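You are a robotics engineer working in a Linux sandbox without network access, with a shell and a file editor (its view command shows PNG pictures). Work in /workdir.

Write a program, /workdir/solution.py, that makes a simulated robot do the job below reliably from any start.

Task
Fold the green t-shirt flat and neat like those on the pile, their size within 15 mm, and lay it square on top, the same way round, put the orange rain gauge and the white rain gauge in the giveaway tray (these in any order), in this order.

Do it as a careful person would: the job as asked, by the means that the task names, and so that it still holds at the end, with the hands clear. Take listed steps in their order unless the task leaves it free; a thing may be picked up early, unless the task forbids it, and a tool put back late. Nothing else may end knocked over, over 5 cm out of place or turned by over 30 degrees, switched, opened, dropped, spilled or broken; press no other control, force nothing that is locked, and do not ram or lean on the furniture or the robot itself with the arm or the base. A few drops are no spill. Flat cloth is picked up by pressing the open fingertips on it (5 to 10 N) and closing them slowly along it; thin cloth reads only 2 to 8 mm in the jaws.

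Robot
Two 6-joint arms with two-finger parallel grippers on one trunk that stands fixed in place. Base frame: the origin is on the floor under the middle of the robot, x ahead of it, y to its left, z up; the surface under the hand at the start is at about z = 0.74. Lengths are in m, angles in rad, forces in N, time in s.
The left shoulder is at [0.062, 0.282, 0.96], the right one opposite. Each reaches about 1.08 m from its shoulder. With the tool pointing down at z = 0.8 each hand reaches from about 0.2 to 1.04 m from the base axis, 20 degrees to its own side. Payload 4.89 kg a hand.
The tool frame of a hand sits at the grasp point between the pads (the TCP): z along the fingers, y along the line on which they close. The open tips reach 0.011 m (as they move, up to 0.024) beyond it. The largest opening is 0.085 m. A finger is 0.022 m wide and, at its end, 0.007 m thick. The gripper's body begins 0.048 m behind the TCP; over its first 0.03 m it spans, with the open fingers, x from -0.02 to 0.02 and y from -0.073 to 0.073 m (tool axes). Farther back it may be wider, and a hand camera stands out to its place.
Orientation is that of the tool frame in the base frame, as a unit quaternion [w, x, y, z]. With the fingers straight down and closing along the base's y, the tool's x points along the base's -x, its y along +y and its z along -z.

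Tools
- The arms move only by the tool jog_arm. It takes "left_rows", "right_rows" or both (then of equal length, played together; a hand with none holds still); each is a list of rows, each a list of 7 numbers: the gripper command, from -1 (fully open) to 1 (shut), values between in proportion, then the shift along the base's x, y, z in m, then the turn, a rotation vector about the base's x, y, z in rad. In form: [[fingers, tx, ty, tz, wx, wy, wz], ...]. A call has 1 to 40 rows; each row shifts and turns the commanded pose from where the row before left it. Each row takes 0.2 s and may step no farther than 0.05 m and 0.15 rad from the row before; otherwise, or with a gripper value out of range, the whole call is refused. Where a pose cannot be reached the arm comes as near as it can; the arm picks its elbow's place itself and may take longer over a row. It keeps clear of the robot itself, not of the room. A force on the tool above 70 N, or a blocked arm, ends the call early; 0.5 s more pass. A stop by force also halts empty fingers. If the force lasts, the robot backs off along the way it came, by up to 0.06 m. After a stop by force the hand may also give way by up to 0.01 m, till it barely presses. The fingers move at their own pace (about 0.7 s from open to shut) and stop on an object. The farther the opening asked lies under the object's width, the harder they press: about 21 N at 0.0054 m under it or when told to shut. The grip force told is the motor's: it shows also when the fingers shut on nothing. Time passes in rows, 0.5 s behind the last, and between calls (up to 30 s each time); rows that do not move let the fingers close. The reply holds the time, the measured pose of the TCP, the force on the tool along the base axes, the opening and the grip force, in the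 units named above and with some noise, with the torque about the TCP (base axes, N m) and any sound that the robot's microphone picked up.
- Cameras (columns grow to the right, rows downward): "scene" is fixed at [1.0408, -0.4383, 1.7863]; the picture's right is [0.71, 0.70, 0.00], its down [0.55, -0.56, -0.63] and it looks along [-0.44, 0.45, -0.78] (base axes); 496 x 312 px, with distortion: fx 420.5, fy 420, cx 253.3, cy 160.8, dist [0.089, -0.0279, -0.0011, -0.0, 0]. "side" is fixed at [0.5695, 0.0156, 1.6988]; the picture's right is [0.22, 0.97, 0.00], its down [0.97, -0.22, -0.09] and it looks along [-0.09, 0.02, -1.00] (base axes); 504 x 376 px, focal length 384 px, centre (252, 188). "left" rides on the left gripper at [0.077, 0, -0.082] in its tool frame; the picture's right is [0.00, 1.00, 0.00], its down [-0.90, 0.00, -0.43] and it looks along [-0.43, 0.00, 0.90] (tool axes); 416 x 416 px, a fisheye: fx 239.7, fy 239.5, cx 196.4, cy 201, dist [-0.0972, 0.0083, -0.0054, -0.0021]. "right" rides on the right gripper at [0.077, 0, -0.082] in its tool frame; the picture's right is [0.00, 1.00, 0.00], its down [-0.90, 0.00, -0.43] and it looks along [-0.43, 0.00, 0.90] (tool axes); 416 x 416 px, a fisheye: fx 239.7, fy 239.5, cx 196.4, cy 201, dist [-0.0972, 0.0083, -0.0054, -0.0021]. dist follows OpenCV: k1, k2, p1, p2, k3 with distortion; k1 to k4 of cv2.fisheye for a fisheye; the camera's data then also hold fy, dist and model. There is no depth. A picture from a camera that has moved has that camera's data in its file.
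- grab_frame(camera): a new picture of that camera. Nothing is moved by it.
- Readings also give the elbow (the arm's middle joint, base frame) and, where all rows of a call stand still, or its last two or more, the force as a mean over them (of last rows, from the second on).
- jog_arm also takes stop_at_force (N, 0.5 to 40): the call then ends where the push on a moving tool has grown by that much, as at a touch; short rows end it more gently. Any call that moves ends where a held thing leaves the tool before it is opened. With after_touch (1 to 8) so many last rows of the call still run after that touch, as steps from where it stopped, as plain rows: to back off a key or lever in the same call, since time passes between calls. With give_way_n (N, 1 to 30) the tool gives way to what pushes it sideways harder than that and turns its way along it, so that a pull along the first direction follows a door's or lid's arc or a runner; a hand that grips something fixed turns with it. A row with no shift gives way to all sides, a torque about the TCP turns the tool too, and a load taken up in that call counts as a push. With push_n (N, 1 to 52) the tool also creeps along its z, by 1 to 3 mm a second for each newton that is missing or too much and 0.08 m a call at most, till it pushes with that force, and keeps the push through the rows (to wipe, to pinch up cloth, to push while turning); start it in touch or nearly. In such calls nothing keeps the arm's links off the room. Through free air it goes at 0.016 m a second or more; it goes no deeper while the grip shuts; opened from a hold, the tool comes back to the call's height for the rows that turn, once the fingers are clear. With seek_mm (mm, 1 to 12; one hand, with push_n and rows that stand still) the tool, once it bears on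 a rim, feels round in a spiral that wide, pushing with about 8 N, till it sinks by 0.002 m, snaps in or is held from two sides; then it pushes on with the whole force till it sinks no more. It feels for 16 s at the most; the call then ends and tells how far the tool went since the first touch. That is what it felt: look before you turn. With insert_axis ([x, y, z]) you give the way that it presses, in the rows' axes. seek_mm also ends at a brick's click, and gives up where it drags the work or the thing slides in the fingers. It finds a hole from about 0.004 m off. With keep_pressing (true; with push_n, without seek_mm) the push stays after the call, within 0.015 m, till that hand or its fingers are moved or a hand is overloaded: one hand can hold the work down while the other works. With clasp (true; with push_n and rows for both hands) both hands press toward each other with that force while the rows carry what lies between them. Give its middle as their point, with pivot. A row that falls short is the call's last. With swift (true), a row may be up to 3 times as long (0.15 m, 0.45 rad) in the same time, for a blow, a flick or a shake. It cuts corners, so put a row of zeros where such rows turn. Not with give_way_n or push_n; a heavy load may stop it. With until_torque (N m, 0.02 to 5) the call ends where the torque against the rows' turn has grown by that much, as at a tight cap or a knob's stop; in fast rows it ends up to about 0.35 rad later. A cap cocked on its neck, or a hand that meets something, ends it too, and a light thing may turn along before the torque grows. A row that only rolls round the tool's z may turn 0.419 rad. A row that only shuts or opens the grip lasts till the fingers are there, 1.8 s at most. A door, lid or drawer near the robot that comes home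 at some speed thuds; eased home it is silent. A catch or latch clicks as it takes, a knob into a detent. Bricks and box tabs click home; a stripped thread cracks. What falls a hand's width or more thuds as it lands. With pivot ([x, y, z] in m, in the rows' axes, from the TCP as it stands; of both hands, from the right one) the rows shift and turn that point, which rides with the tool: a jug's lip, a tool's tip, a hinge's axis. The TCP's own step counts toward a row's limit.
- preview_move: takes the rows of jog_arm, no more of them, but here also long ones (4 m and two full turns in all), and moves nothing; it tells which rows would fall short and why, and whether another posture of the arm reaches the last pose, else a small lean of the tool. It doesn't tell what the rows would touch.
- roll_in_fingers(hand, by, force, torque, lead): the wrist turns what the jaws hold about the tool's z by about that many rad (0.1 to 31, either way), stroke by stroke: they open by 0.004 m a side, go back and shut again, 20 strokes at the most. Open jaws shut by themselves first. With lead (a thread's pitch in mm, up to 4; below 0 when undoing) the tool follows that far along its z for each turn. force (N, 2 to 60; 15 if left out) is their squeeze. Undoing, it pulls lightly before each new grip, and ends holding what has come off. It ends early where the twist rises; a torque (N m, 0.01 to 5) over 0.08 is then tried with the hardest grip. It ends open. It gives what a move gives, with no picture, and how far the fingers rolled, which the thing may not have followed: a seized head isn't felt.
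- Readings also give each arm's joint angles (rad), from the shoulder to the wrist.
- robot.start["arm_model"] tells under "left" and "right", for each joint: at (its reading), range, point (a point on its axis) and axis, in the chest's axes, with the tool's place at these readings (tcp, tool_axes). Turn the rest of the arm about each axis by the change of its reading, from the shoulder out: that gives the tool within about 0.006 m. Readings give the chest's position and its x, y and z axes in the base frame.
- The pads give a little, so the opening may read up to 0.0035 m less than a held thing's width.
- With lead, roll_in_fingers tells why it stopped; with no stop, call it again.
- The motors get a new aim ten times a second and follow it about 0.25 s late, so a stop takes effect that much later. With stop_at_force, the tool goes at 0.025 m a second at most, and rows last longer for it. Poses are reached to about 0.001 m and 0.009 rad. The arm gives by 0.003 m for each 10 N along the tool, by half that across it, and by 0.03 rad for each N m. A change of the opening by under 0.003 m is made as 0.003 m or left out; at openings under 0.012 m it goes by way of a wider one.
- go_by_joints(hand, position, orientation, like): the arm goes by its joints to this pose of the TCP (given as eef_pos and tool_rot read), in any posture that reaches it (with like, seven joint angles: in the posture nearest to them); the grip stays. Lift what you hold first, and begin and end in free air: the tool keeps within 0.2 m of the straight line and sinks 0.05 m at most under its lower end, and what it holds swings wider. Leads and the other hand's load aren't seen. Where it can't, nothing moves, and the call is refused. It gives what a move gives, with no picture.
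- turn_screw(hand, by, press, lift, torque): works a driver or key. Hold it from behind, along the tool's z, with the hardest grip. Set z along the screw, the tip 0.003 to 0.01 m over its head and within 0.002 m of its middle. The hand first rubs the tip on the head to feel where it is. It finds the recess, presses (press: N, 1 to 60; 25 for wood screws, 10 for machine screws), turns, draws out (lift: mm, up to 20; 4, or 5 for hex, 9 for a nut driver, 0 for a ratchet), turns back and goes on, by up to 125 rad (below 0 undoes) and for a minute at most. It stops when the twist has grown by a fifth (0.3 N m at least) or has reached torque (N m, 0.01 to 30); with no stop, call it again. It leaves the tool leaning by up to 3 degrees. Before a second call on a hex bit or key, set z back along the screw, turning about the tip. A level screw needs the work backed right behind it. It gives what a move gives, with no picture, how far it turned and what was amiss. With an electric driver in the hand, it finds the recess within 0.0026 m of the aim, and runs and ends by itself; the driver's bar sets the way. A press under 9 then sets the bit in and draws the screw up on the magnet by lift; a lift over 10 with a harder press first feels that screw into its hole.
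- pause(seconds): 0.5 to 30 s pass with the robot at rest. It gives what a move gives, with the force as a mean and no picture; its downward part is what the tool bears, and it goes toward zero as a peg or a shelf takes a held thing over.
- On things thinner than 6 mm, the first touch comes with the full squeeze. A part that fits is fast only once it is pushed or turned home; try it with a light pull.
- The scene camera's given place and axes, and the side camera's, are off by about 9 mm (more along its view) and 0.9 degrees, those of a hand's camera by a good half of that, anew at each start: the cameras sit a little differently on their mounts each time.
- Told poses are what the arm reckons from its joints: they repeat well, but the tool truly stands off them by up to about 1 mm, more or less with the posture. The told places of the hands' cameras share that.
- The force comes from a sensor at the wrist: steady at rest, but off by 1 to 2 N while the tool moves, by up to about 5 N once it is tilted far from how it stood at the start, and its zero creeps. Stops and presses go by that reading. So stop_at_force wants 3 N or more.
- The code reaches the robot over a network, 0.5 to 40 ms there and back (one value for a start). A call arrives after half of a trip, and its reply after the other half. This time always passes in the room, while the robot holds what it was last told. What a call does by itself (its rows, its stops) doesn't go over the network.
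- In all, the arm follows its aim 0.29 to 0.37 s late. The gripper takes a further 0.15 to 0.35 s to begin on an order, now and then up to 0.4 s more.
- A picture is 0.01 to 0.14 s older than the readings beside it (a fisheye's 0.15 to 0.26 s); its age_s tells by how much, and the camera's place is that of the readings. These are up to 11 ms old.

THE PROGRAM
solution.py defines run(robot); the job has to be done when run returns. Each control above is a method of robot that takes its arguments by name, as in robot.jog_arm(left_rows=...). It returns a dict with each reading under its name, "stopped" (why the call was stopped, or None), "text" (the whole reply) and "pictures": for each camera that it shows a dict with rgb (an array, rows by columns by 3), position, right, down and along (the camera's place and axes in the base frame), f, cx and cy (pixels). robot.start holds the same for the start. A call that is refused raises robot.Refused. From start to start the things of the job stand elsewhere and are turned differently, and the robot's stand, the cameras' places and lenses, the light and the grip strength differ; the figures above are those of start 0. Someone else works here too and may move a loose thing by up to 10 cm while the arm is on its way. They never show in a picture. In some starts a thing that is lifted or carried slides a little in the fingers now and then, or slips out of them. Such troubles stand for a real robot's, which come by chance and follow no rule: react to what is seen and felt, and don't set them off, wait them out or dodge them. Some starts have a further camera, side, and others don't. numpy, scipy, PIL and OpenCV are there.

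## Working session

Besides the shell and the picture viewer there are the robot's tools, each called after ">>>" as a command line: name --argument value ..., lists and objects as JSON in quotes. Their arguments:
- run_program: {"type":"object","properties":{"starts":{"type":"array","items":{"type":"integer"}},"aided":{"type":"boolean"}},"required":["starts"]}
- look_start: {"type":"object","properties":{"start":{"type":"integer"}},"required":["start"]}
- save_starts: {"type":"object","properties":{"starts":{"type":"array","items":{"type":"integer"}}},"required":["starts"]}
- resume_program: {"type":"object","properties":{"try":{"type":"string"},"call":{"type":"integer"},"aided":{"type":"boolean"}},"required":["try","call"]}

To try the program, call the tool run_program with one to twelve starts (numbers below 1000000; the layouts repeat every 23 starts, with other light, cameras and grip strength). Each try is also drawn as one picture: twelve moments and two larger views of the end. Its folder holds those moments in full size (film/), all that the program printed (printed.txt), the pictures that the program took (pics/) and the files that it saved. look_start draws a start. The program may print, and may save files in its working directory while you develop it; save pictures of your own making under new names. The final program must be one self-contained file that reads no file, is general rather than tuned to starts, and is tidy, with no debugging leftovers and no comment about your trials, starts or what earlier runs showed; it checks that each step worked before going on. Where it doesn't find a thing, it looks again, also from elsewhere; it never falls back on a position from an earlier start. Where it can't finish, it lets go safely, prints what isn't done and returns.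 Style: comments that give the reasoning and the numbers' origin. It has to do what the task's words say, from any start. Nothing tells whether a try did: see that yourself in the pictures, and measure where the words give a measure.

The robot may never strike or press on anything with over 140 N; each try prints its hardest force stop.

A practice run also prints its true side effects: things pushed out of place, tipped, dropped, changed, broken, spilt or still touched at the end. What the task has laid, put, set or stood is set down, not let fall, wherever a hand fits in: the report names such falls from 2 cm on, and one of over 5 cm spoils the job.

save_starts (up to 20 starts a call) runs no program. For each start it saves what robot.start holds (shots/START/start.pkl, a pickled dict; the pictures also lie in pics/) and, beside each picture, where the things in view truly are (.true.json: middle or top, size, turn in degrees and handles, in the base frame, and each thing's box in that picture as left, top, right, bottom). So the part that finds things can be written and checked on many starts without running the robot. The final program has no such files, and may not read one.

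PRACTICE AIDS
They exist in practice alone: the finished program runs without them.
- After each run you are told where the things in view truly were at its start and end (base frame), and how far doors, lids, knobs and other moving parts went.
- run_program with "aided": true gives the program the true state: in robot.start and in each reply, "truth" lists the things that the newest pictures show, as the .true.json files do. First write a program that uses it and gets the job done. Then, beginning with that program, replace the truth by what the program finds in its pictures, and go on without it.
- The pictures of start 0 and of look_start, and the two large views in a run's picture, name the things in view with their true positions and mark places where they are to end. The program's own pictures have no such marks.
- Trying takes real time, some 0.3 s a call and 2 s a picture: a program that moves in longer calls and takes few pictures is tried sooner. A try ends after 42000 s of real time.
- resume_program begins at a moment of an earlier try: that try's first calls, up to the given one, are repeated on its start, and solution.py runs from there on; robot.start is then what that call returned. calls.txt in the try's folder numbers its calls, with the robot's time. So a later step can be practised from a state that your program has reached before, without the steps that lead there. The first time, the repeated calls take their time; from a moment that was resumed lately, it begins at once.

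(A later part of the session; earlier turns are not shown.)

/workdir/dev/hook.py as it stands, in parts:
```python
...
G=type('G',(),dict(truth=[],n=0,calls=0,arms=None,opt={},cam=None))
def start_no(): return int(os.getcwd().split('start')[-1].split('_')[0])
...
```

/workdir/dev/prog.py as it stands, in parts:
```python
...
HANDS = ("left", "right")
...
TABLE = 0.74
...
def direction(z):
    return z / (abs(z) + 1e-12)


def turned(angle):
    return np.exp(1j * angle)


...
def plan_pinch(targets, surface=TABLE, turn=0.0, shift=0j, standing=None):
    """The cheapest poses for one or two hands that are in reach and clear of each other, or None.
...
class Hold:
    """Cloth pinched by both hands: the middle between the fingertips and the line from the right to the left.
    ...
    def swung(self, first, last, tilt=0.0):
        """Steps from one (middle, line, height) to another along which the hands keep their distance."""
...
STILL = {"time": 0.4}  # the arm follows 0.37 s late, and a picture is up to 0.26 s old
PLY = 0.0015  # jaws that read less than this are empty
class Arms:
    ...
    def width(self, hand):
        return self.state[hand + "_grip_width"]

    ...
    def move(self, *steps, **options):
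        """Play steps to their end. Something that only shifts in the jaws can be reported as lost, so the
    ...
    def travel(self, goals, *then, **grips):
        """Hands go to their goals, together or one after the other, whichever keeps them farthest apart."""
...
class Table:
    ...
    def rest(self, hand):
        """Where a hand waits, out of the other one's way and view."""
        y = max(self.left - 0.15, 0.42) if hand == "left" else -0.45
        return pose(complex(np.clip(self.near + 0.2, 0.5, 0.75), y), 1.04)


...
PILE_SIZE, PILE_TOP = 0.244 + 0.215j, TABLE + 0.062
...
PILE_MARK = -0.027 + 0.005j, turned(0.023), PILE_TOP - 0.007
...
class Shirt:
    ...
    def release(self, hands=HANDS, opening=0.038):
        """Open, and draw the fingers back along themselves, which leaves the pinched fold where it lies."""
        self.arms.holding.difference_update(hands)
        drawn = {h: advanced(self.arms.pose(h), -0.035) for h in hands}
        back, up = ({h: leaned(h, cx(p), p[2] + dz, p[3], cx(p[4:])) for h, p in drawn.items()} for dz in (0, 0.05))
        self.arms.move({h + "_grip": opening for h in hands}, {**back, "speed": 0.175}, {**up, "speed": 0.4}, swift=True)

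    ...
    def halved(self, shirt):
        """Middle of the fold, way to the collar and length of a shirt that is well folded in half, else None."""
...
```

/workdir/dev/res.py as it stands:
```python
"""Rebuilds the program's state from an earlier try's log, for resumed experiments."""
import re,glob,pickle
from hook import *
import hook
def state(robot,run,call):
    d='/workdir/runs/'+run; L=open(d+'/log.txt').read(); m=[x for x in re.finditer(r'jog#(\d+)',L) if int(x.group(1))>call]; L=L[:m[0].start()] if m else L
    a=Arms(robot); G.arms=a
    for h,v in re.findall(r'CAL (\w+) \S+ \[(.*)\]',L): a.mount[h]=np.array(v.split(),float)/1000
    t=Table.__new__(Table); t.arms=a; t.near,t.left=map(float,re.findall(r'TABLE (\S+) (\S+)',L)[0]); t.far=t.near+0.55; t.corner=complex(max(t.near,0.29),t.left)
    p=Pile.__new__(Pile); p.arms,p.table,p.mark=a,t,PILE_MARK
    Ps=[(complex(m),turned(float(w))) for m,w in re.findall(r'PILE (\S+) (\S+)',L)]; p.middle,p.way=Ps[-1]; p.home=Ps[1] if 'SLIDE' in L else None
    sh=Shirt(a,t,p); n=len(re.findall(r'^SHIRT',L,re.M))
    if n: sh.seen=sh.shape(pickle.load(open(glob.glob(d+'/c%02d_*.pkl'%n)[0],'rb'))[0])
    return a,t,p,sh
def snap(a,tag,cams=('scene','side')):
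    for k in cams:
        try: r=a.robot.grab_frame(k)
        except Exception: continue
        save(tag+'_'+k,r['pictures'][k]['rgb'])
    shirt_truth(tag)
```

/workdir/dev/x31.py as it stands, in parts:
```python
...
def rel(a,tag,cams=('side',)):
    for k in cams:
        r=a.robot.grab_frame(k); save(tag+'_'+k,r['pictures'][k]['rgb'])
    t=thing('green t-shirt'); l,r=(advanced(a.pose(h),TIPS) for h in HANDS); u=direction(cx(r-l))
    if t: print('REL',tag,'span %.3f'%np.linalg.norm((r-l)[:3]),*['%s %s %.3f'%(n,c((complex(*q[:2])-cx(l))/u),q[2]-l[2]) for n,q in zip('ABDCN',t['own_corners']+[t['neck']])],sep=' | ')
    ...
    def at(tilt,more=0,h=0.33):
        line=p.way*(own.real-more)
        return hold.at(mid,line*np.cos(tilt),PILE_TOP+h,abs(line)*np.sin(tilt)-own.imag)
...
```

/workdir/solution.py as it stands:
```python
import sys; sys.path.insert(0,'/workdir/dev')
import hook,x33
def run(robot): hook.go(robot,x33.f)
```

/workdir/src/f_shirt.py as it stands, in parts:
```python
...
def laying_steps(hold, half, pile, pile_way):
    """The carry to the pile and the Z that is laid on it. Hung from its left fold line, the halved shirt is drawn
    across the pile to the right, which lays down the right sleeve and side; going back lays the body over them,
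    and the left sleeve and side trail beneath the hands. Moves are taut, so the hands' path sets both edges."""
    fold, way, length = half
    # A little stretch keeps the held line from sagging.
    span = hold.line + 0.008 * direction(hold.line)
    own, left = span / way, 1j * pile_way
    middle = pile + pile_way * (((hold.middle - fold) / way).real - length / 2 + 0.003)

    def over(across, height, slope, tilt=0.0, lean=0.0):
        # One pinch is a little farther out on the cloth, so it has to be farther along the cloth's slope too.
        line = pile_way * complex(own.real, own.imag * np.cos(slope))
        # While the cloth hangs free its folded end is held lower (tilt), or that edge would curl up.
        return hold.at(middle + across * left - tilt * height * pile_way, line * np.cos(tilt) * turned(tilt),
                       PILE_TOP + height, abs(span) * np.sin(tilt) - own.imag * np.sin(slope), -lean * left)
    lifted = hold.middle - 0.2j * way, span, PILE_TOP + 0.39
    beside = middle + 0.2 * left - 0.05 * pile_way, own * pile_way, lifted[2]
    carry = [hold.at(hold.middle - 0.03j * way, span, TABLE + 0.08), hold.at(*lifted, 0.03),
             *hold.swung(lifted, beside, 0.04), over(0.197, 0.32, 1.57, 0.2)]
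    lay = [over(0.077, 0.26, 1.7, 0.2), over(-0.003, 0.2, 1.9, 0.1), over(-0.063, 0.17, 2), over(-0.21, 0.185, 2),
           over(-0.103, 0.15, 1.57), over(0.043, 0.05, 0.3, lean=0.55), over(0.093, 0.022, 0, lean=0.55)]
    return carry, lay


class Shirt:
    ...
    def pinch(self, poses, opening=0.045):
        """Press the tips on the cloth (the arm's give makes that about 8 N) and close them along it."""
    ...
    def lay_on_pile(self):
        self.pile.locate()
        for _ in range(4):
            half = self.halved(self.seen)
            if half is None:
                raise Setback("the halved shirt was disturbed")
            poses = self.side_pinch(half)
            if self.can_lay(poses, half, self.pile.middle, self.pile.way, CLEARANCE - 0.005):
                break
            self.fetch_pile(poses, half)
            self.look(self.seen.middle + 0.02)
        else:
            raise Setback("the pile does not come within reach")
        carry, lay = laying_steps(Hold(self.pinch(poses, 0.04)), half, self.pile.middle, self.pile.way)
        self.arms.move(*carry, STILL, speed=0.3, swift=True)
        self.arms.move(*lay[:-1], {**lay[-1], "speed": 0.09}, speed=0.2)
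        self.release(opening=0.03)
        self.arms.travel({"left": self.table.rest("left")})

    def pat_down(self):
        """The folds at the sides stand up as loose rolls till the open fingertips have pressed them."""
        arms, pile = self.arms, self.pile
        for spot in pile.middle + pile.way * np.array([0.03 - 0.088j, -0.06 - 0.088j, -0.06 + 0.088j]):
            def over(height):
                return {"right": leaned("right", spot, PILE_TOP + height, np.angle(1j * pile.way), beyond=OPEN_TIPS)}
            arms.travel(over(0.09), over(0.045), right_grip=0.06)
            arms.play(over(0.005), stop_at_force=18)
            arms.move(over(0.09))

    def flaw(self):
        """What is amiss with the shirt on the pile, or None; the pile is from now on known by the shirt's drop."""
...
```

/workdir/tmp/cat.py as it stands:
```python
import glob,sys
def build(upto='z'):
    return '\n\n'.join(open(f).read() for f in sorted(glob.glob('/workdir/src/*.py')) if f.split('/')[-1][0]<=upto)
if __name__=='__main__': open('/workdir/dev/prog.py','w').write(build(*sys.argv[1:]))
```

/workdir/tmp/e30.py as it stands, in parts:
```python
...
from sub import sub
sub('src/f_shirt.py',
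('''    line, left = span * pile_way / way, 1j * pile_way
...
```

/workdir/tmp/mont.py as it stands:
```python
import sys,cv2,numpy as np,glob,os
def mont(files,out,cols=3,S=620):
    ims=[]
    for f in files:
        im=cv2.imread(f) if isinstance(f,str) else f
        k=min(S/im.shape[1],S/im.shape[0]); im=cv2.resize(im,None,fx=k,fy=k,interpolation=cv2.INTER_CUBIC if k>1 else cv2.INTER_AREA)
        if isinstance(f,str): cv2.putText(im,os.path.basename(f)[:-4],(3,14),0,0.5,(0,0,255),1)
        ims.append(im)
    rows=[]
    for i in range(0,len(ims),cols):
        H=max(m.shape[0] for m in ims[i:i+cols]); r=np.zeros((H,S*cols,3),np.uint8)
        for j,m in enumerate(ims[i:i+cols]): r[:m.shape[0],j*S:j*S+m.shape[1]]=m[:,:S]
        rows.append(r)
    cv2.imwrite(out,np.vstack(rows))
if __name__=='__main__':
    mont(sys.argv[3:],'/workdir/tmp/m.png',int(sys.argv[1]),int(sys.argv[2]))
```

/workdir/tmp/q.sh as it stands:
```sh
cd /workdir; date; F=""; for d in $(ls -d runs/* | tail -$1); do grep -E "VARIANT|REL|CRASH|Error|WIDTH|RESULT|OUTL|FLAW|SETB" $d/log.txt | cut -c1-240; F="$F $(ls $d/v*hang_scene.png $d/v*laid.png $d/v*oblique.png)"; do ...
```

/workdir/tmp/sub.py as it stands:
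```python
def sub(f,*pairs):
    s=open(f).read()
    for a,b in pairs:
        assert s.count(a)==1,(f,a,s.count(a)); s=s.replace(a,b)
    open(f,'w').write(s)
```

>>> resume_program --try "030_start102" --call 127 --aided true

```text
start 102: the program ran to its end; ended at 235 s after 23 calls; force stops 0; side effects: show pile was pushed out of place; picture: runs/044_start102/film.png
truly, at the start (base frame, m): green t-shirt middle [0.453, 0.086, 0.766], its own corners (two of the hem, then the upper outer ends) [[0.405, 0.051, 0.746], [0.419, 0.102, 0.742], [0.47, 0.056, 0.741], [0.416, 0.228, 0.747]], the middle of its top edge [0.482, 0.133, 0.742], 20% lying open; orange rain gauge middle [0.525, 0.214, 0.788], turned -180.0 degrees; giveaway tray top [0.353, 0.317, 0.744], turned -111.0 degrees; white rain gauge middle [0.644, 0.336, 0.788], turned -29.0 degrees; brochure box middle [0.845, 0.57, 0.785], turned -86.0 degrees; sticker box middle [0.845, 0.35, 0.765], turned -97.0 degrees; giveaway tray middle [0.353, 0.317, 0.76], turned -111.0 degrees; folded green t-shirt middle [0.469, -0.315, 0.792], turned -69.0 degrees; folded green t-shirt middle [0.472, -0.309, 0.771], turned -68.0 degrees
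truly, at the end (base frame, m): green t-shirt middle [0.449, -0.239, 0.813], its own corners (two of the hem, then the upper outer ends) [[0.559, -0.168, 0.804], [0.536, -0.246, 0.803], [0.472, -0.2, 0.803], [0.475, -0.249, 0.817]], the middle of its top edge [0.571, -0.215, 0.81], 30% lying open; orange rain gauge middle [0.596, 0.746, 0.788], turned -180.0 degrees; giveaway tray top [0.376, 0.728, 0.744], turned -90.0 degrees; white rain gauge middle [0.522, 0.747, 0.788], turned -29.0 degrees; folded green t-shirt middle [0.454, -0.238, 0.792], turned -81.0 degrees; folded green t-shirt middle [0.461, -0.226, 0.771], turned -80.0 degrees; giveaway tray middle [0.376, 0.728, 0.76], turned -90.0 degrees; folded green t-shirt middle [0.457, -0.232, 0.75], turned -83.0 degrees; brochure box middle [0.845, 0.57, 0.785], turned -86.0 degrees
```

>>> resume_program --try "030_start102" --call 127 --aided true

```text
start 102: the program ran to its end; ended at 234 s after 23 calls; force stops 0; side effects: show pile was pushed out of place; picture: runs/045_start102/film.png
truly, at the start (base frame, m): green t-shirt middle [0.453, 0.086, 0.766], its own corners (two of the hem, then the upper outer ends) [[0.405, 0.051, 0.746], [0.419, 0.102, 0.742], [0.47, 0.056, 0.741], [0.416, 0.228, 0.747]], the middle of its top edge [0.482, 0.133, 0.742], 20% lying open; orange rain gauge middle [0.525, 0.214, 0.788], turned -180.0 degrees; giveaway tray top [0.353, 0.317, 0.744], turned -111.0 degrees; white rain gauge middle [0.644, 0.336, 0.788], turned -29.0 degrees; brochure box middle [0.845, 0.57, 0.785], turned -86.0 degrees; sticker box middle [0.845, 0.35, 0.765], turned -97.0 degrees; giveaway tray middle [0.353, 0.317, 0.76], turned -111.0 degrees; folded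 green t-shirt middle [0.469, -0.315, 0.792], turned -69.0 degrees; folded green t-shirt middle [0.472, -0.309, 0.771], turned -68.0 degrees
truly, at the end (base frame, m): green t-shirt middle [0.452, -0.238, 0.813], its own corners (two of the hem, then the upper outer ends) [[0.562, -0.151, 0.807], [0.544, -0.25, 0.804], [0.477, -0.192, 0.803], [0.472, -0.228, 0.821]], the middle of its top edge [0.574, -0.218, 0.809], 30% lying open; orange rain gauge middle [0.596, 0.746, 0.788], turned -180.0 degrees; giveaway tray top [0.376, 0.728, 0.744], turned -90.0 degrees; white rain gauge middle [0.522, 0.747, 0.788], turned -29.0 degrees; folded green t-shirt middle [0.454, -0.238, 0.792], turned -81.0 degrees; folded green t-shirt middle [0.461, -0.226, 0.771], turned -80.0 degrees; giveaway tray middle [0.376, 0.728, 0.76], turned -90.0 degrees; folded green t-shirt middle [0.457, -0.232, 0.75], turned -83.0 degrees; brochure box middle [0.845, 0.57, 0.785], turned -86.0 degrees
```

```bash
bash /workdir/tmp/q.sh 2; grep -n "lay_on_pile>pinch" /workdir/runs/030_start111/log.txt
```

```text
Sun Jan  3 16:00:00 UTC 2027
VARIANT {'openr': 0.055, 'openl': 0.055, 'far': -0.185, 'still': 1, 'vb': 0.15, 'pat': 1, 'back': [[-0.11, 0.14, 1.57, 0], [-0.05, 0.09, 0.9, 0.3], [0.04, 0.047, 0.3, 0.55], [0.09, 0.022, 0, 0.55]]}
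WIDTH 0.006 0.0069
REL | hang | span 0.196 | A 0.225+0.013j 0.021 | B 0.238+0.003j -0.239 | D 0.192-0.025j -0.319 | C 0.144+0.042j -0.082 | N 0.233-0.023j -0.035
FLAW None
RESULT laid corners [ 0.105-0.107j  0.122+0.101j -0.123+0.098j -0.121-0.098j] sides [0.226 0.209 0.245 0.197] own [0.115+0.053j 0.08 -0.021j 0.024+0.035j 0.019-0.014j 0.119+0.004j] top 0.833 pile seen True
OUTLINE x -0.121 0.127 y -0.109 0.112 letters ('-0.077-0.005j', '0.053') mark -0.020-0.002j
VARIANT {'openr': 0.05, 'openl': 0.05, 'far': -0.185, 'still': 1, 'vb': 0.15, 'pat': 1, 'back': [[-0.11, 0.14, 1.57, 0], [-0.05, 0.09, 0.9, 0.3], [0.04, 0.047, 0.3, 0.55], [0.09, 0.022, 0, 0.55]]}
WIDTH 0.0064 0.0069
REL | hang | span 0.195 | A 0.224+0.015j 0.014 | B 0.233+0.013j -0.241 | D 0.191-0.004j -0.324 | C 0.146+0.039j -0.085 | N 0.232-0.025j -0.040
FLAW None
RESULT laid corners [ 0.114-0.097j  0.124+0.11j  -0.119+0.097j -0.112-0.105j] sides [0.226 0.207 0.243 0.202] own [0.12 +0.069j 0.087-0.026j 0.03 +0.042j 0.019+0.007j 0.122+0.001j] top 0.835 pile seen True
OUTLINE x -0.118 0.130 y -0.107 0.111 letters ('-0.076-0.007j', '0.045') mark -0.020-0.005j
162:  jog#181 t=288.6 lay_on_pile>pinch>travel L [0.931 0.192 0.769] 0.0059 R [0.934 0.003 0.77 ] 0.0035 F 7 6  
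313:  jog#326 t=604.8 lay_on_pile>pinch>travel L [0.93  0.186 0.769] 0.0059 R [ 0.93 -0.01  0.77] 0.0048 F 7 6  
```

View /workdir/tmp/m.png

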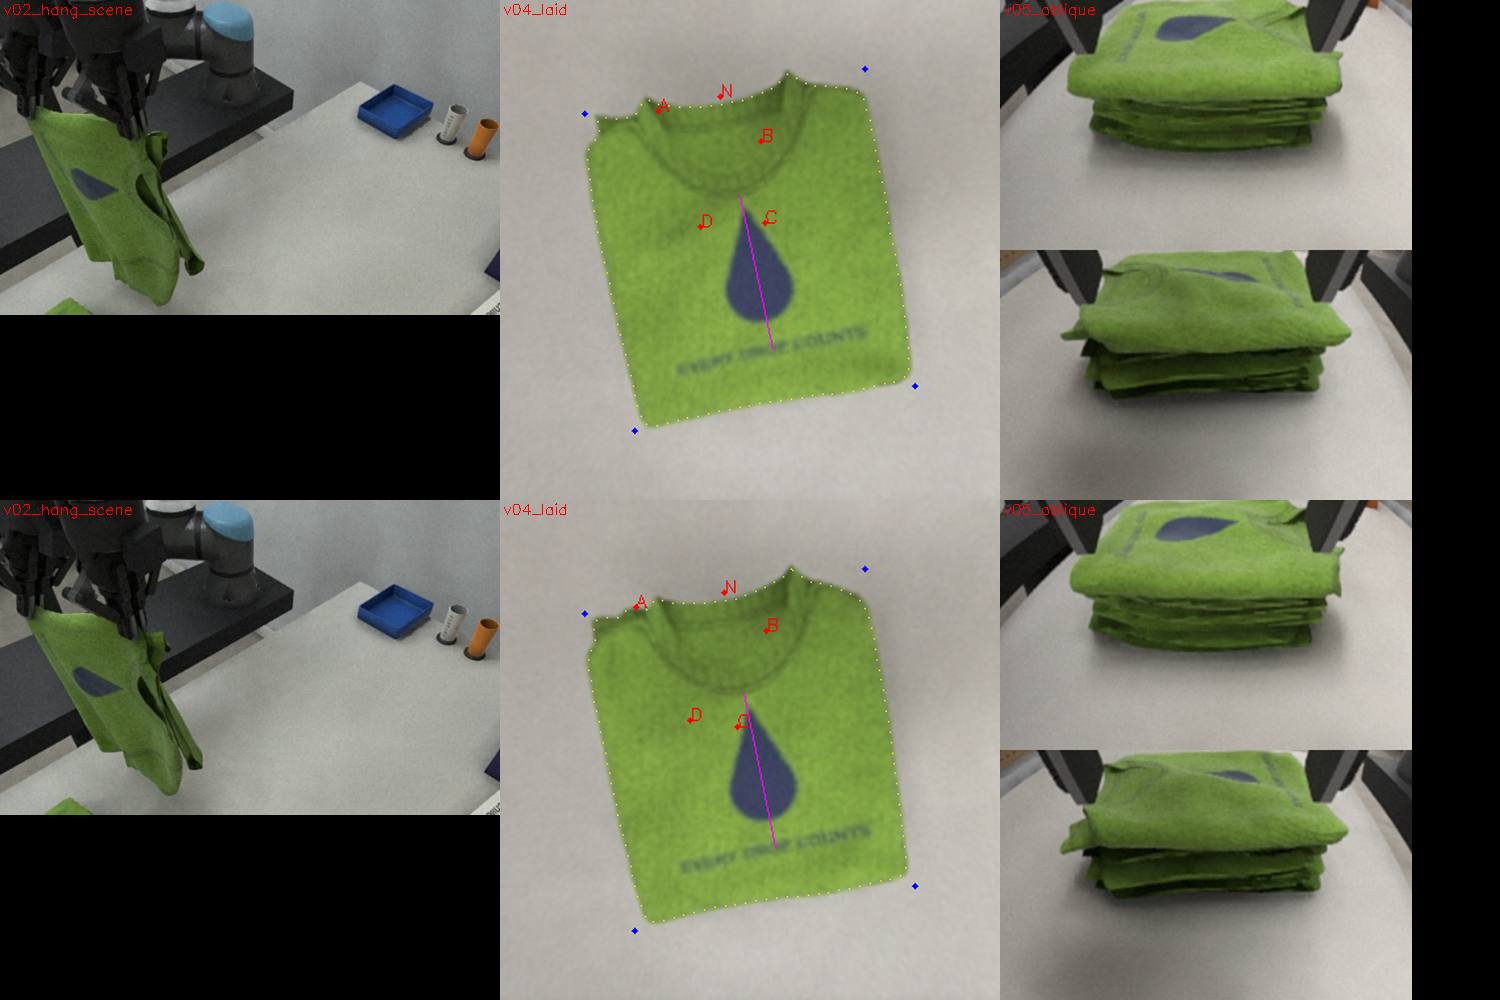

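```bash
cd /workdir && python - <<'EOF'
import sys; sys.path.insert(0,'tmp')
from sub import sub
sub('src/f_shirt.py',
('''    lay = [over(0.077, 0.26, 1.7, 0.2), over(-0.003, 0.2, 1.9, 0.1), over(-0.063, 0.17, 2), over(-0.21, 0.185, 2),
           over(-0.103, 0.15, 1.57), over(0.043, 0.05, 0.3, lean=0.55), over(0.093, 0.022, 0, lean=0.55)]
    return carry, lay
''','''    there = [over(0.077, 0.26, 1.7, 0.2), over(-0.003, 0.2, 1.9, 0.1), over(-0.063, 0.17, 2), over(-0.187, 0.185, 2)]
    back = [over(-0.11, 0.14, 1.57), over(-0.05, 0.085, 0.9, lean=0.3), over(0.04, 0.047, 0.3, lean=0.55),
            over(0.09, 0.022, 0, lean=0.55)]
    return carry, there, back
'''),
('''        carry, lay = laying_steps(Hold(self.pinch(poses, 0.04)), half, self.pile.middle, self.pile.way)
        self.arms.move(*carry, STILL, speed=0.3, swift=True)
        self.arms.move(*lay[:-1], {**lay[-1], "speed": 0.09}, speed=0.2)
''','''        # Only a wide pinch gathers the lower half as well as the upper one, so that both hang equally taut.
        carry, there, back = laying_steps(Hold(self.pinch(poses, 0.054)), half, self.pile.middle, self.pile.way)
        self.arms.move(*carry, STILL, speed=0.3, swift=True)
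        self.arms.move(*there, speed=0.2)
        self.arms.move(*back[:-1], {**back[-1], "speed": 0.09}, speed=0.15)
'''),
('''np.array([0.03 - 0.088j, -0.06 - 0.088j, -0.06 + 0.088j])''','''np.array([0.03 - 0.088j, -0.06 - 0.088j, -0.06 + 0.088j, 0.04 + 0.06j, 0.03])'''),
('''"""The folds at the sides stand up as loose rolls till the open fingertips have pressed them."""''','''"""The folds at the sides and the sleeves stand up as loose rolls till open fingertips have pressed them."""'''))
EOF
python tmp/cat.py; cat > dev/x34.py <<'EOF'
from res import *
import json
def f(robot):
    Q=json.load(open('/workdir/tmp/queue.json')); o=Q.pop(0); json.dump(Q,open('/workdir/tmp/queue.json','w')); print('VARIANT',o)
    a,t,p,sh=state(robot,o.get('run','030_start102'),o.get('call',127)); p.locate=lambda:None; G.opt['snap']=1
    sh.lay_on_pile(); sh.flaw(); p.mark=PILE_MARK; sh.pat_down(); sh.flaw()
EOF
printf "import sys; sys.path.insert(0,'/workdir/dev')\nimport hook,x34\ndef run(robot): hook.go(robot,x34.f)\n" > solution.py; echo '[{},{"run":"030_start111","call":180}]' > tmp/queue.json; python -c "
import sys; sys.path.insert(0,'dev'); import x34"; sed -n 179,181p runs/030_start111/calls.txt
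```

```text
179 283.4 s jog_arm
180 283.4 s grab_frame
181 288.6 s jog_arm
```

>>> resume_program --try "030_start102" --call 127 --aided true

```text
start 102: the program ran to its end; ended at 252 s after 37 calls; force stops 0; side effects: show pile was pushed out of place; picture: runs/046_start102/film.png
truly, at the start (base frame, m): green t-shirt middle [0.453, 0.086, 0.766], its own corners (two of the hem, then the upper outer ends) [[0.405, 0.051, 0.746], [0.419, 0.102, 0.742], [0.47, 0.056, 0.741], [0.416, 0.228, 0.747]], the middle of its top edge [0.482, 0.133, 0.742], 20% lying open; orange rain gauge middle [0.525, 0.214, 0.788], turned -180.0 degrees; giveaway tray top [0.353, 0.317, 0.744], turned -111.0 degrees; white rain gauge middle [0.644, 0.336, 0.788], turned -29.0 degrees; brochure box middle [0.845, 0.57, 0.785], turned -86.0 degrees; sticker box middle [0.845, 0.35, 0.765], turned -97.0 degrees; giveaway tray middle [0.353, 0.317, 0.76], turned -111.0 degrees; folded green t-shirt middle [0.469, -0.315, 0.792], turned -69.0 degrees; folded green t-shirt middle [0.472, -0.309, 0.771], turned -68.0 degrees
truly, at the end (base frame, m): green t-shirt middle [0.45, -0.239, 0.812], its own corners (two of the hem, then the upper outer ends) [[0.561, -0.167, 0.803], [0.533, -0.253, 0.803], [0.476, -0.202, 0.803], [0.48, -0.249, 0.814]], the middle of its top edge [0.574, -0.215, 0.808], 30% lying open; orange rain gauge middle [0.596, 0.746, 0.788], turned -180.0 degrees; giveaway tray top [0.376, 0.728, 0.744], turned -90.0 degrees; white rain gauge middle [0.522, 0.747, 0.788], turned -29.0 degrees; folded green t-shirt middle [0.454, -0.238, 0.792], turned -81.0 degrees; folded green t-shirt middle [0.461, -0.226, 0.771], turned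 -80.0 degrees; giveaway tray middle [0.376, 0.728, 0.76], turned -90.0 degrees; folded green t-shirt middle [0.457, -0.232, 0.75], turned -83.0 degrees; brochure box middle [0.845, 0.57, 0.785], turned -86.0 degrees
```

>>> resume_program --try "030_start111" --call 180 --aided true

```text
start 111: the program ran to its end; ended at 350 s after 37 calls; force stops 0; side effects: show pile was pushed out of place; picture: runs/047_start111/film.png
truly, at the start (base frame, m): green t-shirt middle [0.951, -0.34, 0.766], its own corners (two of the hem, then the upper outer ends) [[0.909, -0.382, 0.746], [0.916, -0.329, 0.742], [0.973, -0.367, 0.741], [0.894, -0.205, 0.747]], the middle of its top edge [0.974, -0.289, 0.742], 20% lying open; orange rain gauge middle [0.792, 0.138, 0.788], turned -138.0 degrees; giveaway tray top [0.813, -0.059, 0.744], turned 168.0 degrees; white rain gauge middle [0.901, 0.107, 0.788], turned -134.0 degrees
truly, at the end (base frame, m): green t-shirt middle [0.8, -0.281, 0.811], its own corners (two of the hem, then the upper outer ends) [[0.952, -0.251, 0.8], [0.865, -0.302, 0.804], [0.841, -0.257, 0.803], [0.827, -0.304, 0.812]], the middle of its top edge [0.919, -0.32, 0.806], 30% lying open; orange rain gauge middle [0.866, 0.404, 0.788], turned -143.0 degrees; giveaway tray top [0.735, 0.385, 0.744], turned -180.0 degrees; white rain gauge middle [0.955, 0.405, 0.788], turned -134.0 degrees; giveaway tray middle [0.735, 0.385, 0.76], turned -180.0 degrees; folded green t-shirt middle [0.813, -0.284, 0.792], turned -109.0 degrees; folded green t-shirt middle [0.818, -0.285, 0.771], turned -108.0 degrees; folded green t-shirt middle [0.813, -0.286, 0.75], turned -109.0 degrees
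```

```bash
cd /workdir; F=""; for d in $(ls -d runs/* | tail -2); do grep -E "VARIANT|CRASH|Error|pinch>|RESULT|OUTL|FLAW|SETB" $d/log.txt | cut -c1-240; F="$F $(ls $d/v*laid.png $d/v*oblique.png)"; done; python tmp/mont.py 4 490 $F
```

```text
VARIANT {}
  jog#1 t=192.5 lay_on_pile>pinch>travel L [0.623 0.165 0.768] 0.0053 R [ 0.63  -0.021  0.769] 0.0064 F 6 9  
FLAW None
RESULT laid corners [ 0.11 -0.102j  0.125+0.099j -0.117+0.1j   -0.125-0.099j] sides [0.235 0.201 0.242 0.199] own [0.117+0.053j 0.074-0.024j 0.026+0.032j 0.022-0.015j 0.121+0.004j] top 0.836 pile seen True
OUTLINE x -0.123 0.128 y -0.109 0.113 letters ('-0.077-0.001j', '0.005') mark -0.021-0.001j
FLAW None
RESULT laid corners [ 0.111-0.101j  0.126+0.1j   -0.117+0.103j -0.123-0.102j] sides [0.234 0.202 0.244 0.205] own [0.117+0.053j 0.076-0.027j 0.027+0.032j 0.024-0.015j 0.122+0.004j] top 0.832 pile seen True
OUTLINE x -0.120 0.127 y -0.109 0.114 letters ('-0.077+0.000j', '0.013') mark -0.021+0.001j
VARIANT {'run': '030_start111', 'call': 180}
  jog#1 t=291.5 lay_on_pile>pinch>travel L [0.931 0.192 0.768] 0.0059 R [0.934 0.003 0.77 ] 0.0064 F 7 6  
FLAW None
RESULT laid corners [ 0.123+0.101j -0.112+0.1j   -0.138-0.098j  0.099-0.113j] sides [0.215 0.235 0.2   0.237] own [0.123+0.076j 0.055-0.j    0.018+0.035j 0.019-0.015j 0.113+0.001j] top 0.835 pile seen True
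OUTLINE x -0.135 0.123 y -0.110 0.116 letters ('-0.073+0.002j', '-0.018') mark -0.017+0.000j
FLAW None
RESULT laid corners [ 0.122+0.102j -0.111+0.108j -0.135-0.102j  0.099-0.113j] sides [0.217 0.233 0.211 0.235] own [0.121+0.076j 0.055-0.j    0.018+0.035j 0.02 -0.014j 0.112+0.j   ] top 0.828 pile seen True
OUTLINE x -0.131 0.122 y -0.110 0.118 letters ('-0.072+0.000j', '-0.010') mark -0.018-0.001j
```

View /workdir/tmp/m.png

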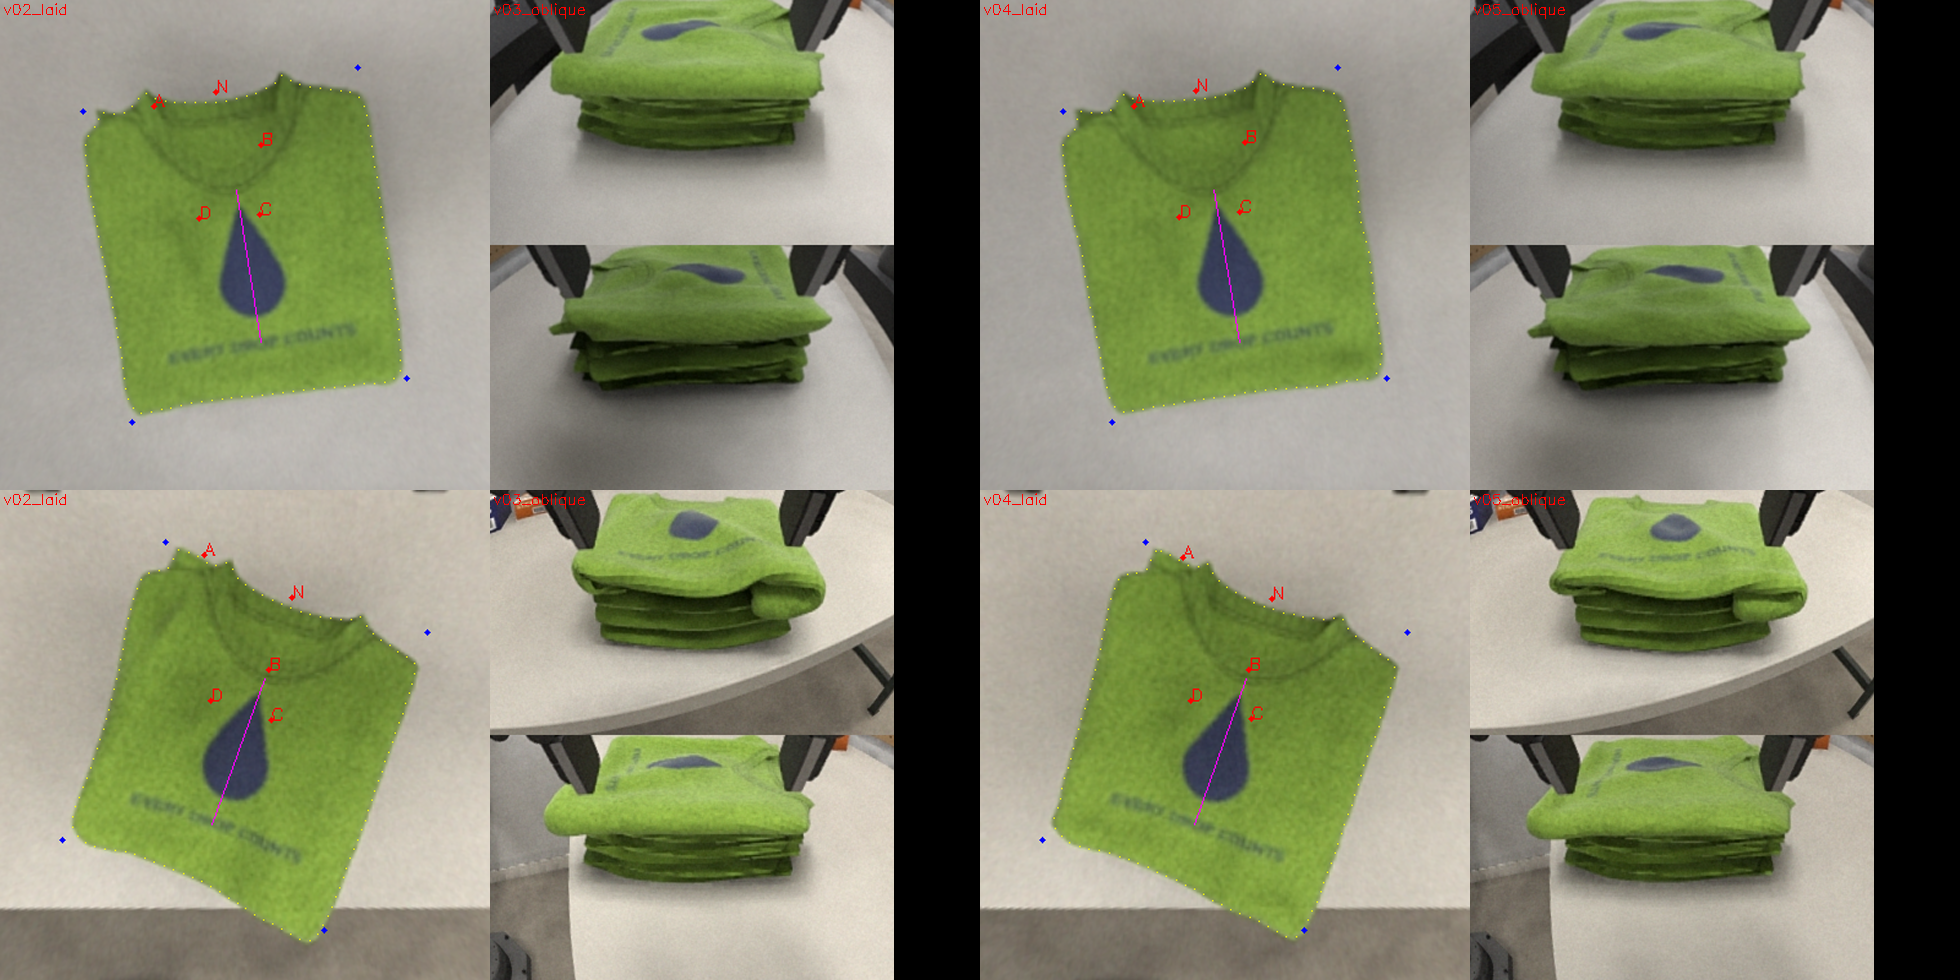

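```bash
cd /workdir
cat > dev/x33.py <<'EOF'
from x31 import *
import json
def steps(hold,half,pile,pile_way,o):
    fold,way,length=half; span=hold.line+o.get('stretch',0.008)*direction(hold.line); own,left=span/way,1j*pile_way; T=o.get('tilt',0.2); T0=o.get('lift',T); S=o.get('shift',0)
    middle=pile+pile_way*(((hold.middle-fold)/way).real-length/2+0.003)
    def over(across,height,slope,tilt=0.0,lean=0.0,s=0):
        line=pile_way*complex(own.real,own.imag*np.cos(slope))
        return hold.at(middle+across*left+(s-tilt*height)*pile_way,line*np.cos(tilt)*turned(tilt*o.get('yaw',1)),PILE_TOP+height,abs(span)*np.sin(tilt)-own.imag*np.sin(slope),-lean*left)
    lifted=hold.middle-1j*o.get('peel',0.2)*way,span,PILE_TOP+0.39
    beside=middle+0.2*left-0.25*T*pile_way,own*pile_way,lifted[2]
    carry=[hold.at(hold.middle-0.03j*way,span,TABLE+0.08),hold.at(*lifted,0.15*T0),*hold.swung(lifted,beside,0.2*T0),over(0.197,0.32,1.57,T,s=S)]
    there=[over(0.077,0.26,1.7,T,s=S),over(-0.003,0.2,1.9,T/2,s=S),over(-0.063,0.17,2,s=S),over(-0.187,0.185,2,s=S)]
    back=[over(-0.11,0.14,1.57,s=S),over(-0.05,0.085,0.9,lean=0.3,s=S/2),over(0.04,0.047,0.3,lean=0.55),over(0.09,0.022,0,lean=0.55)]
    return carry,there,back
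def f(robot):
    Q=json.load(open('/workdir/tmp/queue.json')); o=Q.pop(0); json.dump(Q,open('/workdir/tmp/queue.json','w')); print('VARIANT',o)
    a,t,p,sh=state(robot,*{102:('030_start102',127),111:('030_start111',180)}[start_no()]); half=sh.halved(sh.seen); fold,way,length=half
    pts=[fold+way*(al+0.5j*PILE_SIZE.imag) for al in (0.014+0.002j+complex(*o.get('l',(0,0))),length-0.045+0.008j+complex(*o.get('r',(0,0))))]
    poses=plan_pinch({h:(q,1j*way) for h,q in zip(HANDS,pts)},TABLE+2*PLY-o.get('deep',0),np.angle(1/way),-0.35j)
    hold=Hold(sh.pinch(poses,o.get('open',0.054))); print('WIDTH',a.width('left'),a.width('right'),poses); rel(a,'pinch')
    carry,there,back=steps(hold,half,p.middle,p.way,o)
    a.move(*carry,STILL,speed=o.get('speed',0.3),swift=True); rel(a,'hang',('scene','side'))
    a.move(*there,speed=0.2); rel(a,'far',('scene','side'))
    a.move(*back[:-1],{**back[-1],'speed':0.09},speed=0.15); sh.release(opening=0.03); a.travel({'left':t.rest('left')}); G.opt['oblique']=o.get('pat',0); o.get('pat') and sh.pat_down(); sh.flaw()
EOF
sed -i 's#\$(ls \$d/v\*hang_scene.png .*oblique.png)#$(ls $d/v*hang_s*.png $d/v*far_scene.png $d/v*laid.png)#; s/mont.py 3 500/mont.py 4 495/' tmp/q.sh; cat tmp/q.sh
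printf "import sys; sys.path.insert(0,'/workdir/dev')\nimport hook,x33\ndef run(robot): hook.go(robot,x33.f)\n" > solution.py; echo '[{"shift":0.012},{"open":0.066},{"tilt":0.12},{"stretch":0.016,"deep":0.001}]' > tmp/queue.json; python -c "
import sys; sys.path.insert(0,'dev'); import x33"
```

```text
cd /workdir; date; F=""; for d in $(ls -d runs/* | tail -$1); do grep -E "VARIANT|REL|CRASH|Error|WIDTH|RESULT|OUTL|FLAW|SETB" $d/log.txt | cut -c1-240; F="$F $(ls $d/v*hang_s*.png $d/v*far_scene.png $d/v*laid.png)"; done; python tmp/mont.py 4 495 $F
```

>>> resume_program --try "030_start111" --call 180 --aided true

```text
start 111: the program ran to its end; ended at 311 s after 13 calls; force stops 0; side effects: show pile was pushed out of place; picture: runs/048_start111/film.png
truly, at the start (base frame, m): green t-shirt middle [0.951, -0.34, 0.766], its own corners (two of the hem, then the upper outer ends) [[0.909, -0.382, 0.746], [0.916, -0.329, 0.742], [0.973, -0.367, 0.741], [0.894, -0.205, 0.747]], the middle of its top edge [0.974, -0.289, 0.742], 20% lying open; orange rain gauge middle [0.792, 0.138, 0.788], turned -138.0 degrees; giveaway tray top [0.813, -0.059, 0.744], turned 168.0 degrees; white rain gauge middle [0.901, 0.107, 0.788], turned -134.0 degrees
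truly, at the end (base frame, m): green t-shirt middle [0.818, -0.285, 0.813], its own corners (two of the hem, then the upper outer ends) [[0.953, -0.247, 0.795], [0.91, -0.333, 0.804], [0.874, -0.267, 0.803], [0.832, -0.309, 0.81]], the middle of its top edge [0.934, -0.316, 0.806], 29% lying open; orange rain gauge middle [0.866, 0.404, 0.788], turned -143.0 degrees; giveaway tray top [0.735, 0.385, 0.744], turned -180.0 degrees; white rain gauge middle [0.955, 0.405, 0.788], turned -134.0 degrees; folded green t-shirt middle [0.813, -0.284, 0.792], turned -109.0 degrees; folded green t-shirt middle [0.818, -0.285, 0.771], turned -108.0 degrees; giveaway tray middle [0.735, 0.385, 0.76], turned -180.0 degrees; folded green t-shirt middle [0.813, -0.286, 0.75], turned -109.0 degrees
```

>>> resume_program --try "030_start111" --call 180 --aided true

```text
start 111: the program ran to its end; ended at 307 s after 13 calls; force stops 0; side effects: show pile was pushed out of place; picture: runs/049_start111/film.png
truly, at the start (base frame, m): green t-shirt middle [0.951, -0.34, 0.766], its own corners (two of the hem, then the upper outer ends) [[0.909, -0.382, 0.746], [0.916, -0.329, 0.742], [0.973, -0.367, 0.741], [0.894, -0.205, 0.747]], the middle of its top edge [0.974, -0.289, 0.742], 20% lying open; orange rain gauge middle [0.792, 0.138, 0.788], turned -138.0 degrees; giveaway tray top [0.813, -0.059, 0.744], turned 168.0 degrees; white rain gauge middle [0.901, 0.107, 0.788], turned -134.0 degrees
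truly, at the end (base frame, m): green t-shirt middle [0.809, -0.281, 0.812], its own corners (two of the hem, then the upper outer ends) [[0.954, -0.233, 0.796], [0.883, -0.338, 0.804], [0.839, -0.27, 0.803], [0.831, -0.298, 0.81]], the middle of its top edge [0.927, -0.316, 0.809], 31% lying open; orange rain gauge middle [0.866, 0.404, 0.788], turned -143.0 degrees; giveaway tray top [0.735, 0.385, 0.744], turned -180.0 degrees; white rain gauge middle [0.955, 0.405, 0.788], turned -134.0 degrees; folded green t-shirt middle [0.813, -0.284, 0.792], turned -109.0 degrees; folded green t-shirt middle [0.818, -0.285, 0.771], turned -108.0 degrees; giveaway tray middle [0.735, 0.385, 0.76], turned -180.0 degrees; folded green t-shirt middle [0.813, -0.286, 0.75], turned -109.0 degrees
```

>>> resume_program --try "030_start111" --call 180 --aided true

```text
start 111: the program ran to its end; ended at 311 s after 13 calls; force stops 0; side effects: show pile was pushed out of place; picture: runs/050_start111/film.png
truly, at the start (base frame, m): green t-shirt middle [0.951, -0.34, 0.766], its own corners (two of the hem, then the upper outer ends) [[0.909, -0.382, 0.746], [0.916, -0.329, 0.742], [0.973, -0.367, 0.741], [0.894, -0.205, 0.747]], the middle of its top edge [0.974, -0.289, 0.742], 20% lying open; orange rain gauge middle [0.792, 0.138, 0.788], turned -138.0 degrees; giveaway tray top [0.813, -0.059, 0.744], turned 168.0 degrees; white rain gauge middle [0.901, 0.107, 0.788], turned -134.0 degrees
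truly, at the end (base frame, m): green t-shirt middle [0.809, -0.281, 0.813], its own corners (two of the hem, then the upper outer ends) [[0.955, -0.253, 0.798], [0.89, -0.323, 0.804], [0.845, -0.257, 0.803], [0.829, -0.306, 0.817]], the middle of its top edge [0.924, -0.319, 0.807], 30% lying open; orange rain gauge middle [0.866, 0.404, 0.788], turned -143.0 degrees; giveaway tray top [0.735, 0.385, 0.744], turned -180.0 degrees; white rain gauge middle [0.955, 0.405, 0.788], turned -134.0 degrees; folded green t-shirt middle [0.813, -0.284, 0.792], turned -109.0 degrees; folded green t-shirt middle [0.818, -0.285, 0.771], turned -108.0 degrees; giveaway tray middle [0.735, 0.385, 0.76], turned -180.0 degrees; folded green t-shirt middle [0.813, -0.286, 0.75], turned -109.0 degrees
```

>>> resume_program --try "030_start111" --call 180 --aided true

```text
start 111: the program ran to its end; ended at 310 s after 13 calls; force stops 0; side effects: show pile was pushed out of place; picture: runs/051_start111/film.png
truly, at the start (base frame, m): green t-shirt middle [0.951, -0.34, 0.766], its own corners (two of the hem, then the upper outer ends) [[0.909, -0.382, 0.746], [0.916, -0.329, 0.742], [0.973, -0.367, 0.741], [0.894, -0.205, 0.747]], the middle of its top edge [0.974, -0.289, 0.742], 20% lying open; orange rain gauge middle [0.792, 0.138, 0.788], turned -138.0 degrees; giveaway tray top [0.813, -0.059, 0.744], turned 168.0 degrees; white rain gauge middle [0.901, 0.107, 0.788], turned -134.0 degrees
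truly, at the end (base frame, m): green t-shirt middle [0.811, -0.282, 0.813], its own corners (two of the hem, then the upper outer ends) [[0.956, -0.255, 0.8], [0.89, -0.328, 0.804], [0.857, -0.257, 0.803], [0.825, -0.306, 0.81]], the middle of its top edge [0.927, -0.32, 0.806], 30% lying open; orange rain gauge middle [0.866, 0.404, 0.788], turned -143.0 degrees; giveaway tray top [0.735, 0.385, 0.744], turned -180.0 degrees; white rain gauge middle [0.955, 0.405, 0.788], turned -134.0 degrees; folded green t-shirt middle [0.813, -0.284, 0.792], turned -109.0 degrees; folded green t-shirt middle [0.818, -0.285, 0.771], turned -108.0 degrees; giveaway tray middle [0.735, 0.385, 0.76], turned -180.0 degrees; folded green t-shirt middle [0.813, -0.286, 0.75], turned -109.0 degrees
```

```bash
bash /workdir/tmp/q.sh 4
```

```text
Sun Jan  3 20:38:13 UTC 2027
VARIANT {'shift': 0.012}
WIDTH 0.0068 0.004 {'left': array([ 0.931,  0.193,  0.765, -1.573,  0.   ,  0.   ]), 'right': array([ 0.934,  0.003,  0.766, -1.973,  0.133,  0.313])}
REL | pinch | span 0.181 | A 0.223+0.016j 0.007 | B 0.209-0.280j -0.003 | D 0.102-0.295j -0.081 | C 0.109+0.061j -0.004 | N 0.214-0.098j 0.001
REL | hang | span 0.191 | A 0.226+0.018j 0.023 | B 0.265+0.010j -0.234 | D 0.199-0.038j -0.325 | C 0.139+0.023j -0.083 | N 0.236-0.029j -0.039
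REL | far | span 0.191 | A 0.223+0.020j -0.022 | B 0.199+0.164j -0.169 | D 0.143+0.224j -0.178 | C 0.123+0.033j -0.105 | N 0.224+0.001j -0.083
FLAW None
RESULT laid corners [ 0.12 +0.114j -0.104+0.103j -0.104-0.101j  0.117-0.111j] sides [0.226 0.225 0.204 0.22 ] own [0.12 +0.081j 0.108-0.015j 0.052+0.036j 0.026-0.017j 0.125+0.009j] top 0.839 pile seen True
OUTLINE x -0.110 0.129 y -0.108 0.119 letters ('-0.060-0.003j', '0.070') mark -0.007+0.001j
VARIANT {'open': 0.066}
WIDTH 0.0059 0.0048 {'left': array([ 0.931,  0.193,  0.765, -1.573,  0.   ,  0.   ]), 'right': array([ 0.934,  0.003,  0.766, -1.973,  0.133,  0.313])}
REL | pinch | span 0.181 | A 0.220+0.010j -0.001 | B 0.212-0.274j -0.003 | D 0.105-0.297j -0.075 | C 0.106+0.058j -0.004 | N 0.214-0.093j 0.001
REL | hang | span 0.191 | A 0.221+0.008j 0.041 | B 0.262+0.001j -0.227 | D 0.192-0.030j -0.317 | C 0.133+0.026j -0.077 | N 0.237-0.022j -0.032
REL | far | span 0.189 | A 0.219+0.010j -0.013 | B 0.190+0.156j -0.180 | D 0.123+0.210j -0.181 | C 0.122+0.030j -0.102 | N 0.223+0.001j -0.079
FLAW None
RESULT laid corners [ 0.124+0.108j -0.11 +0.106j -0.114-0.111j  0.1  -0.112j] sides [0.221 0.234 0.217 0.214] own [0.117+0.094j 0.084-0.028j 0.02 +0.022j 0.022-0.007j 0.118+0.007j] top 0.84 pile seen True
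OUTLINE x -0.119 0.126 y -0.112 0.121 letters ('-0.071+0.005j', '0.022') mark -0.016+0.006j
VARIANT {'tilt': 0.12}
WIDTH 0.0064 0.0068 {'left': array([ 0.931,  0.193,  0.765, -1.573,  0.   ,  0.   ]), 'right': array([ 0.934,  0.003,  0.766, -1.973,  0.133,  0.313])}
REL | pinch | span 0.182 | A 0.222+0.025j 0.003 | B 0.202-0.281j -0.003 | D 0.092-0.294j -0.080 | C 0.107+0.060j -0.004 | N 0.210-0.100j 0.001
REL | hang | span 0.191 | A 0.233+0.008j 0.005 | B 0.237+0.028j -0.255 | D 0.171-0.022j -0.339 | C 0.133+0.021j -0.100 | N 0.233-0.022j -0.056
REL | far | span 0.189 | A 0.222+0.015j -0.026 | B 0.194+0.157j -0.167 | D 0.122+0.224j -0.180 | C 0.123+0.029j -0.108 | N 0.218+0.003j -0.085
FLAW None
RESULT laid corners [ 0.126+0.108j -0.108+0.104j -0.112-0.101j  0.115-0.1j  ] sides [0.208 0.233 0.205 0.227] own [0.124+0.076j 0.086-0.012j 0.021+0.036j 0.022-0.016j 0.116+0.003j] top 0.848 pile seen True
OUTLINE x -0.124 0.126 y -0.108 0.117 letters ('-0.067+0.003j', '-0.002') mark -0.013+0.002j
VARIANT {'stretch': 0.016, 'deep': 0.001}
WIDTH 0.0064 0.0048 {'left': array([ 0.931,  0.193,  0.764, -1.573,  0.   ,  0.   ]), 'right': array([ 0.934,  0.003,  0.765, -1.973,  0.133,  0.313])}
REL | pinch | span 0.182 | A 0.223+0.021j -0.002 | B 0.210-0.280j -0.003 | D 0.102-0.295j -0.081 | C 0.108+0.060j -0.004 | N 0.213-0.098j 0.001
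REL | hang | span 0.196 | A 0.236+0.005j 0.023 | B 0.259+0.027j -0.235 | D 0.203-0.033j -0.323 | C 0.141+0.026j -0.082 | N 0.241-0.018j -0.037
REL | far | span 0.197 | A 0.232+0.009j -0.028 | B 0.195+0.171j -0.179 | D 0.138+0.227j -0.179 | C 0.127+0.034j -0.106 | N 0.226+0.003j -0.085
FLAW None
RESULT laid corners [ 0.125+0.107j -0.106+0.102j -0.116-0.093j  0.118-0.099j] sides [0.207 0.231 0.195 0.234] own [0.126+0.074j 0.087-0.017j 0.033+0.04j  0.019-0.017j 0.12 +0.003j] top 0.844 pile seen True
OUTLINE x -0.118 0.126 y -0.106 0.116 letters ('-0.066+0.001j', '0.014') mark -0.012+0.002j
```

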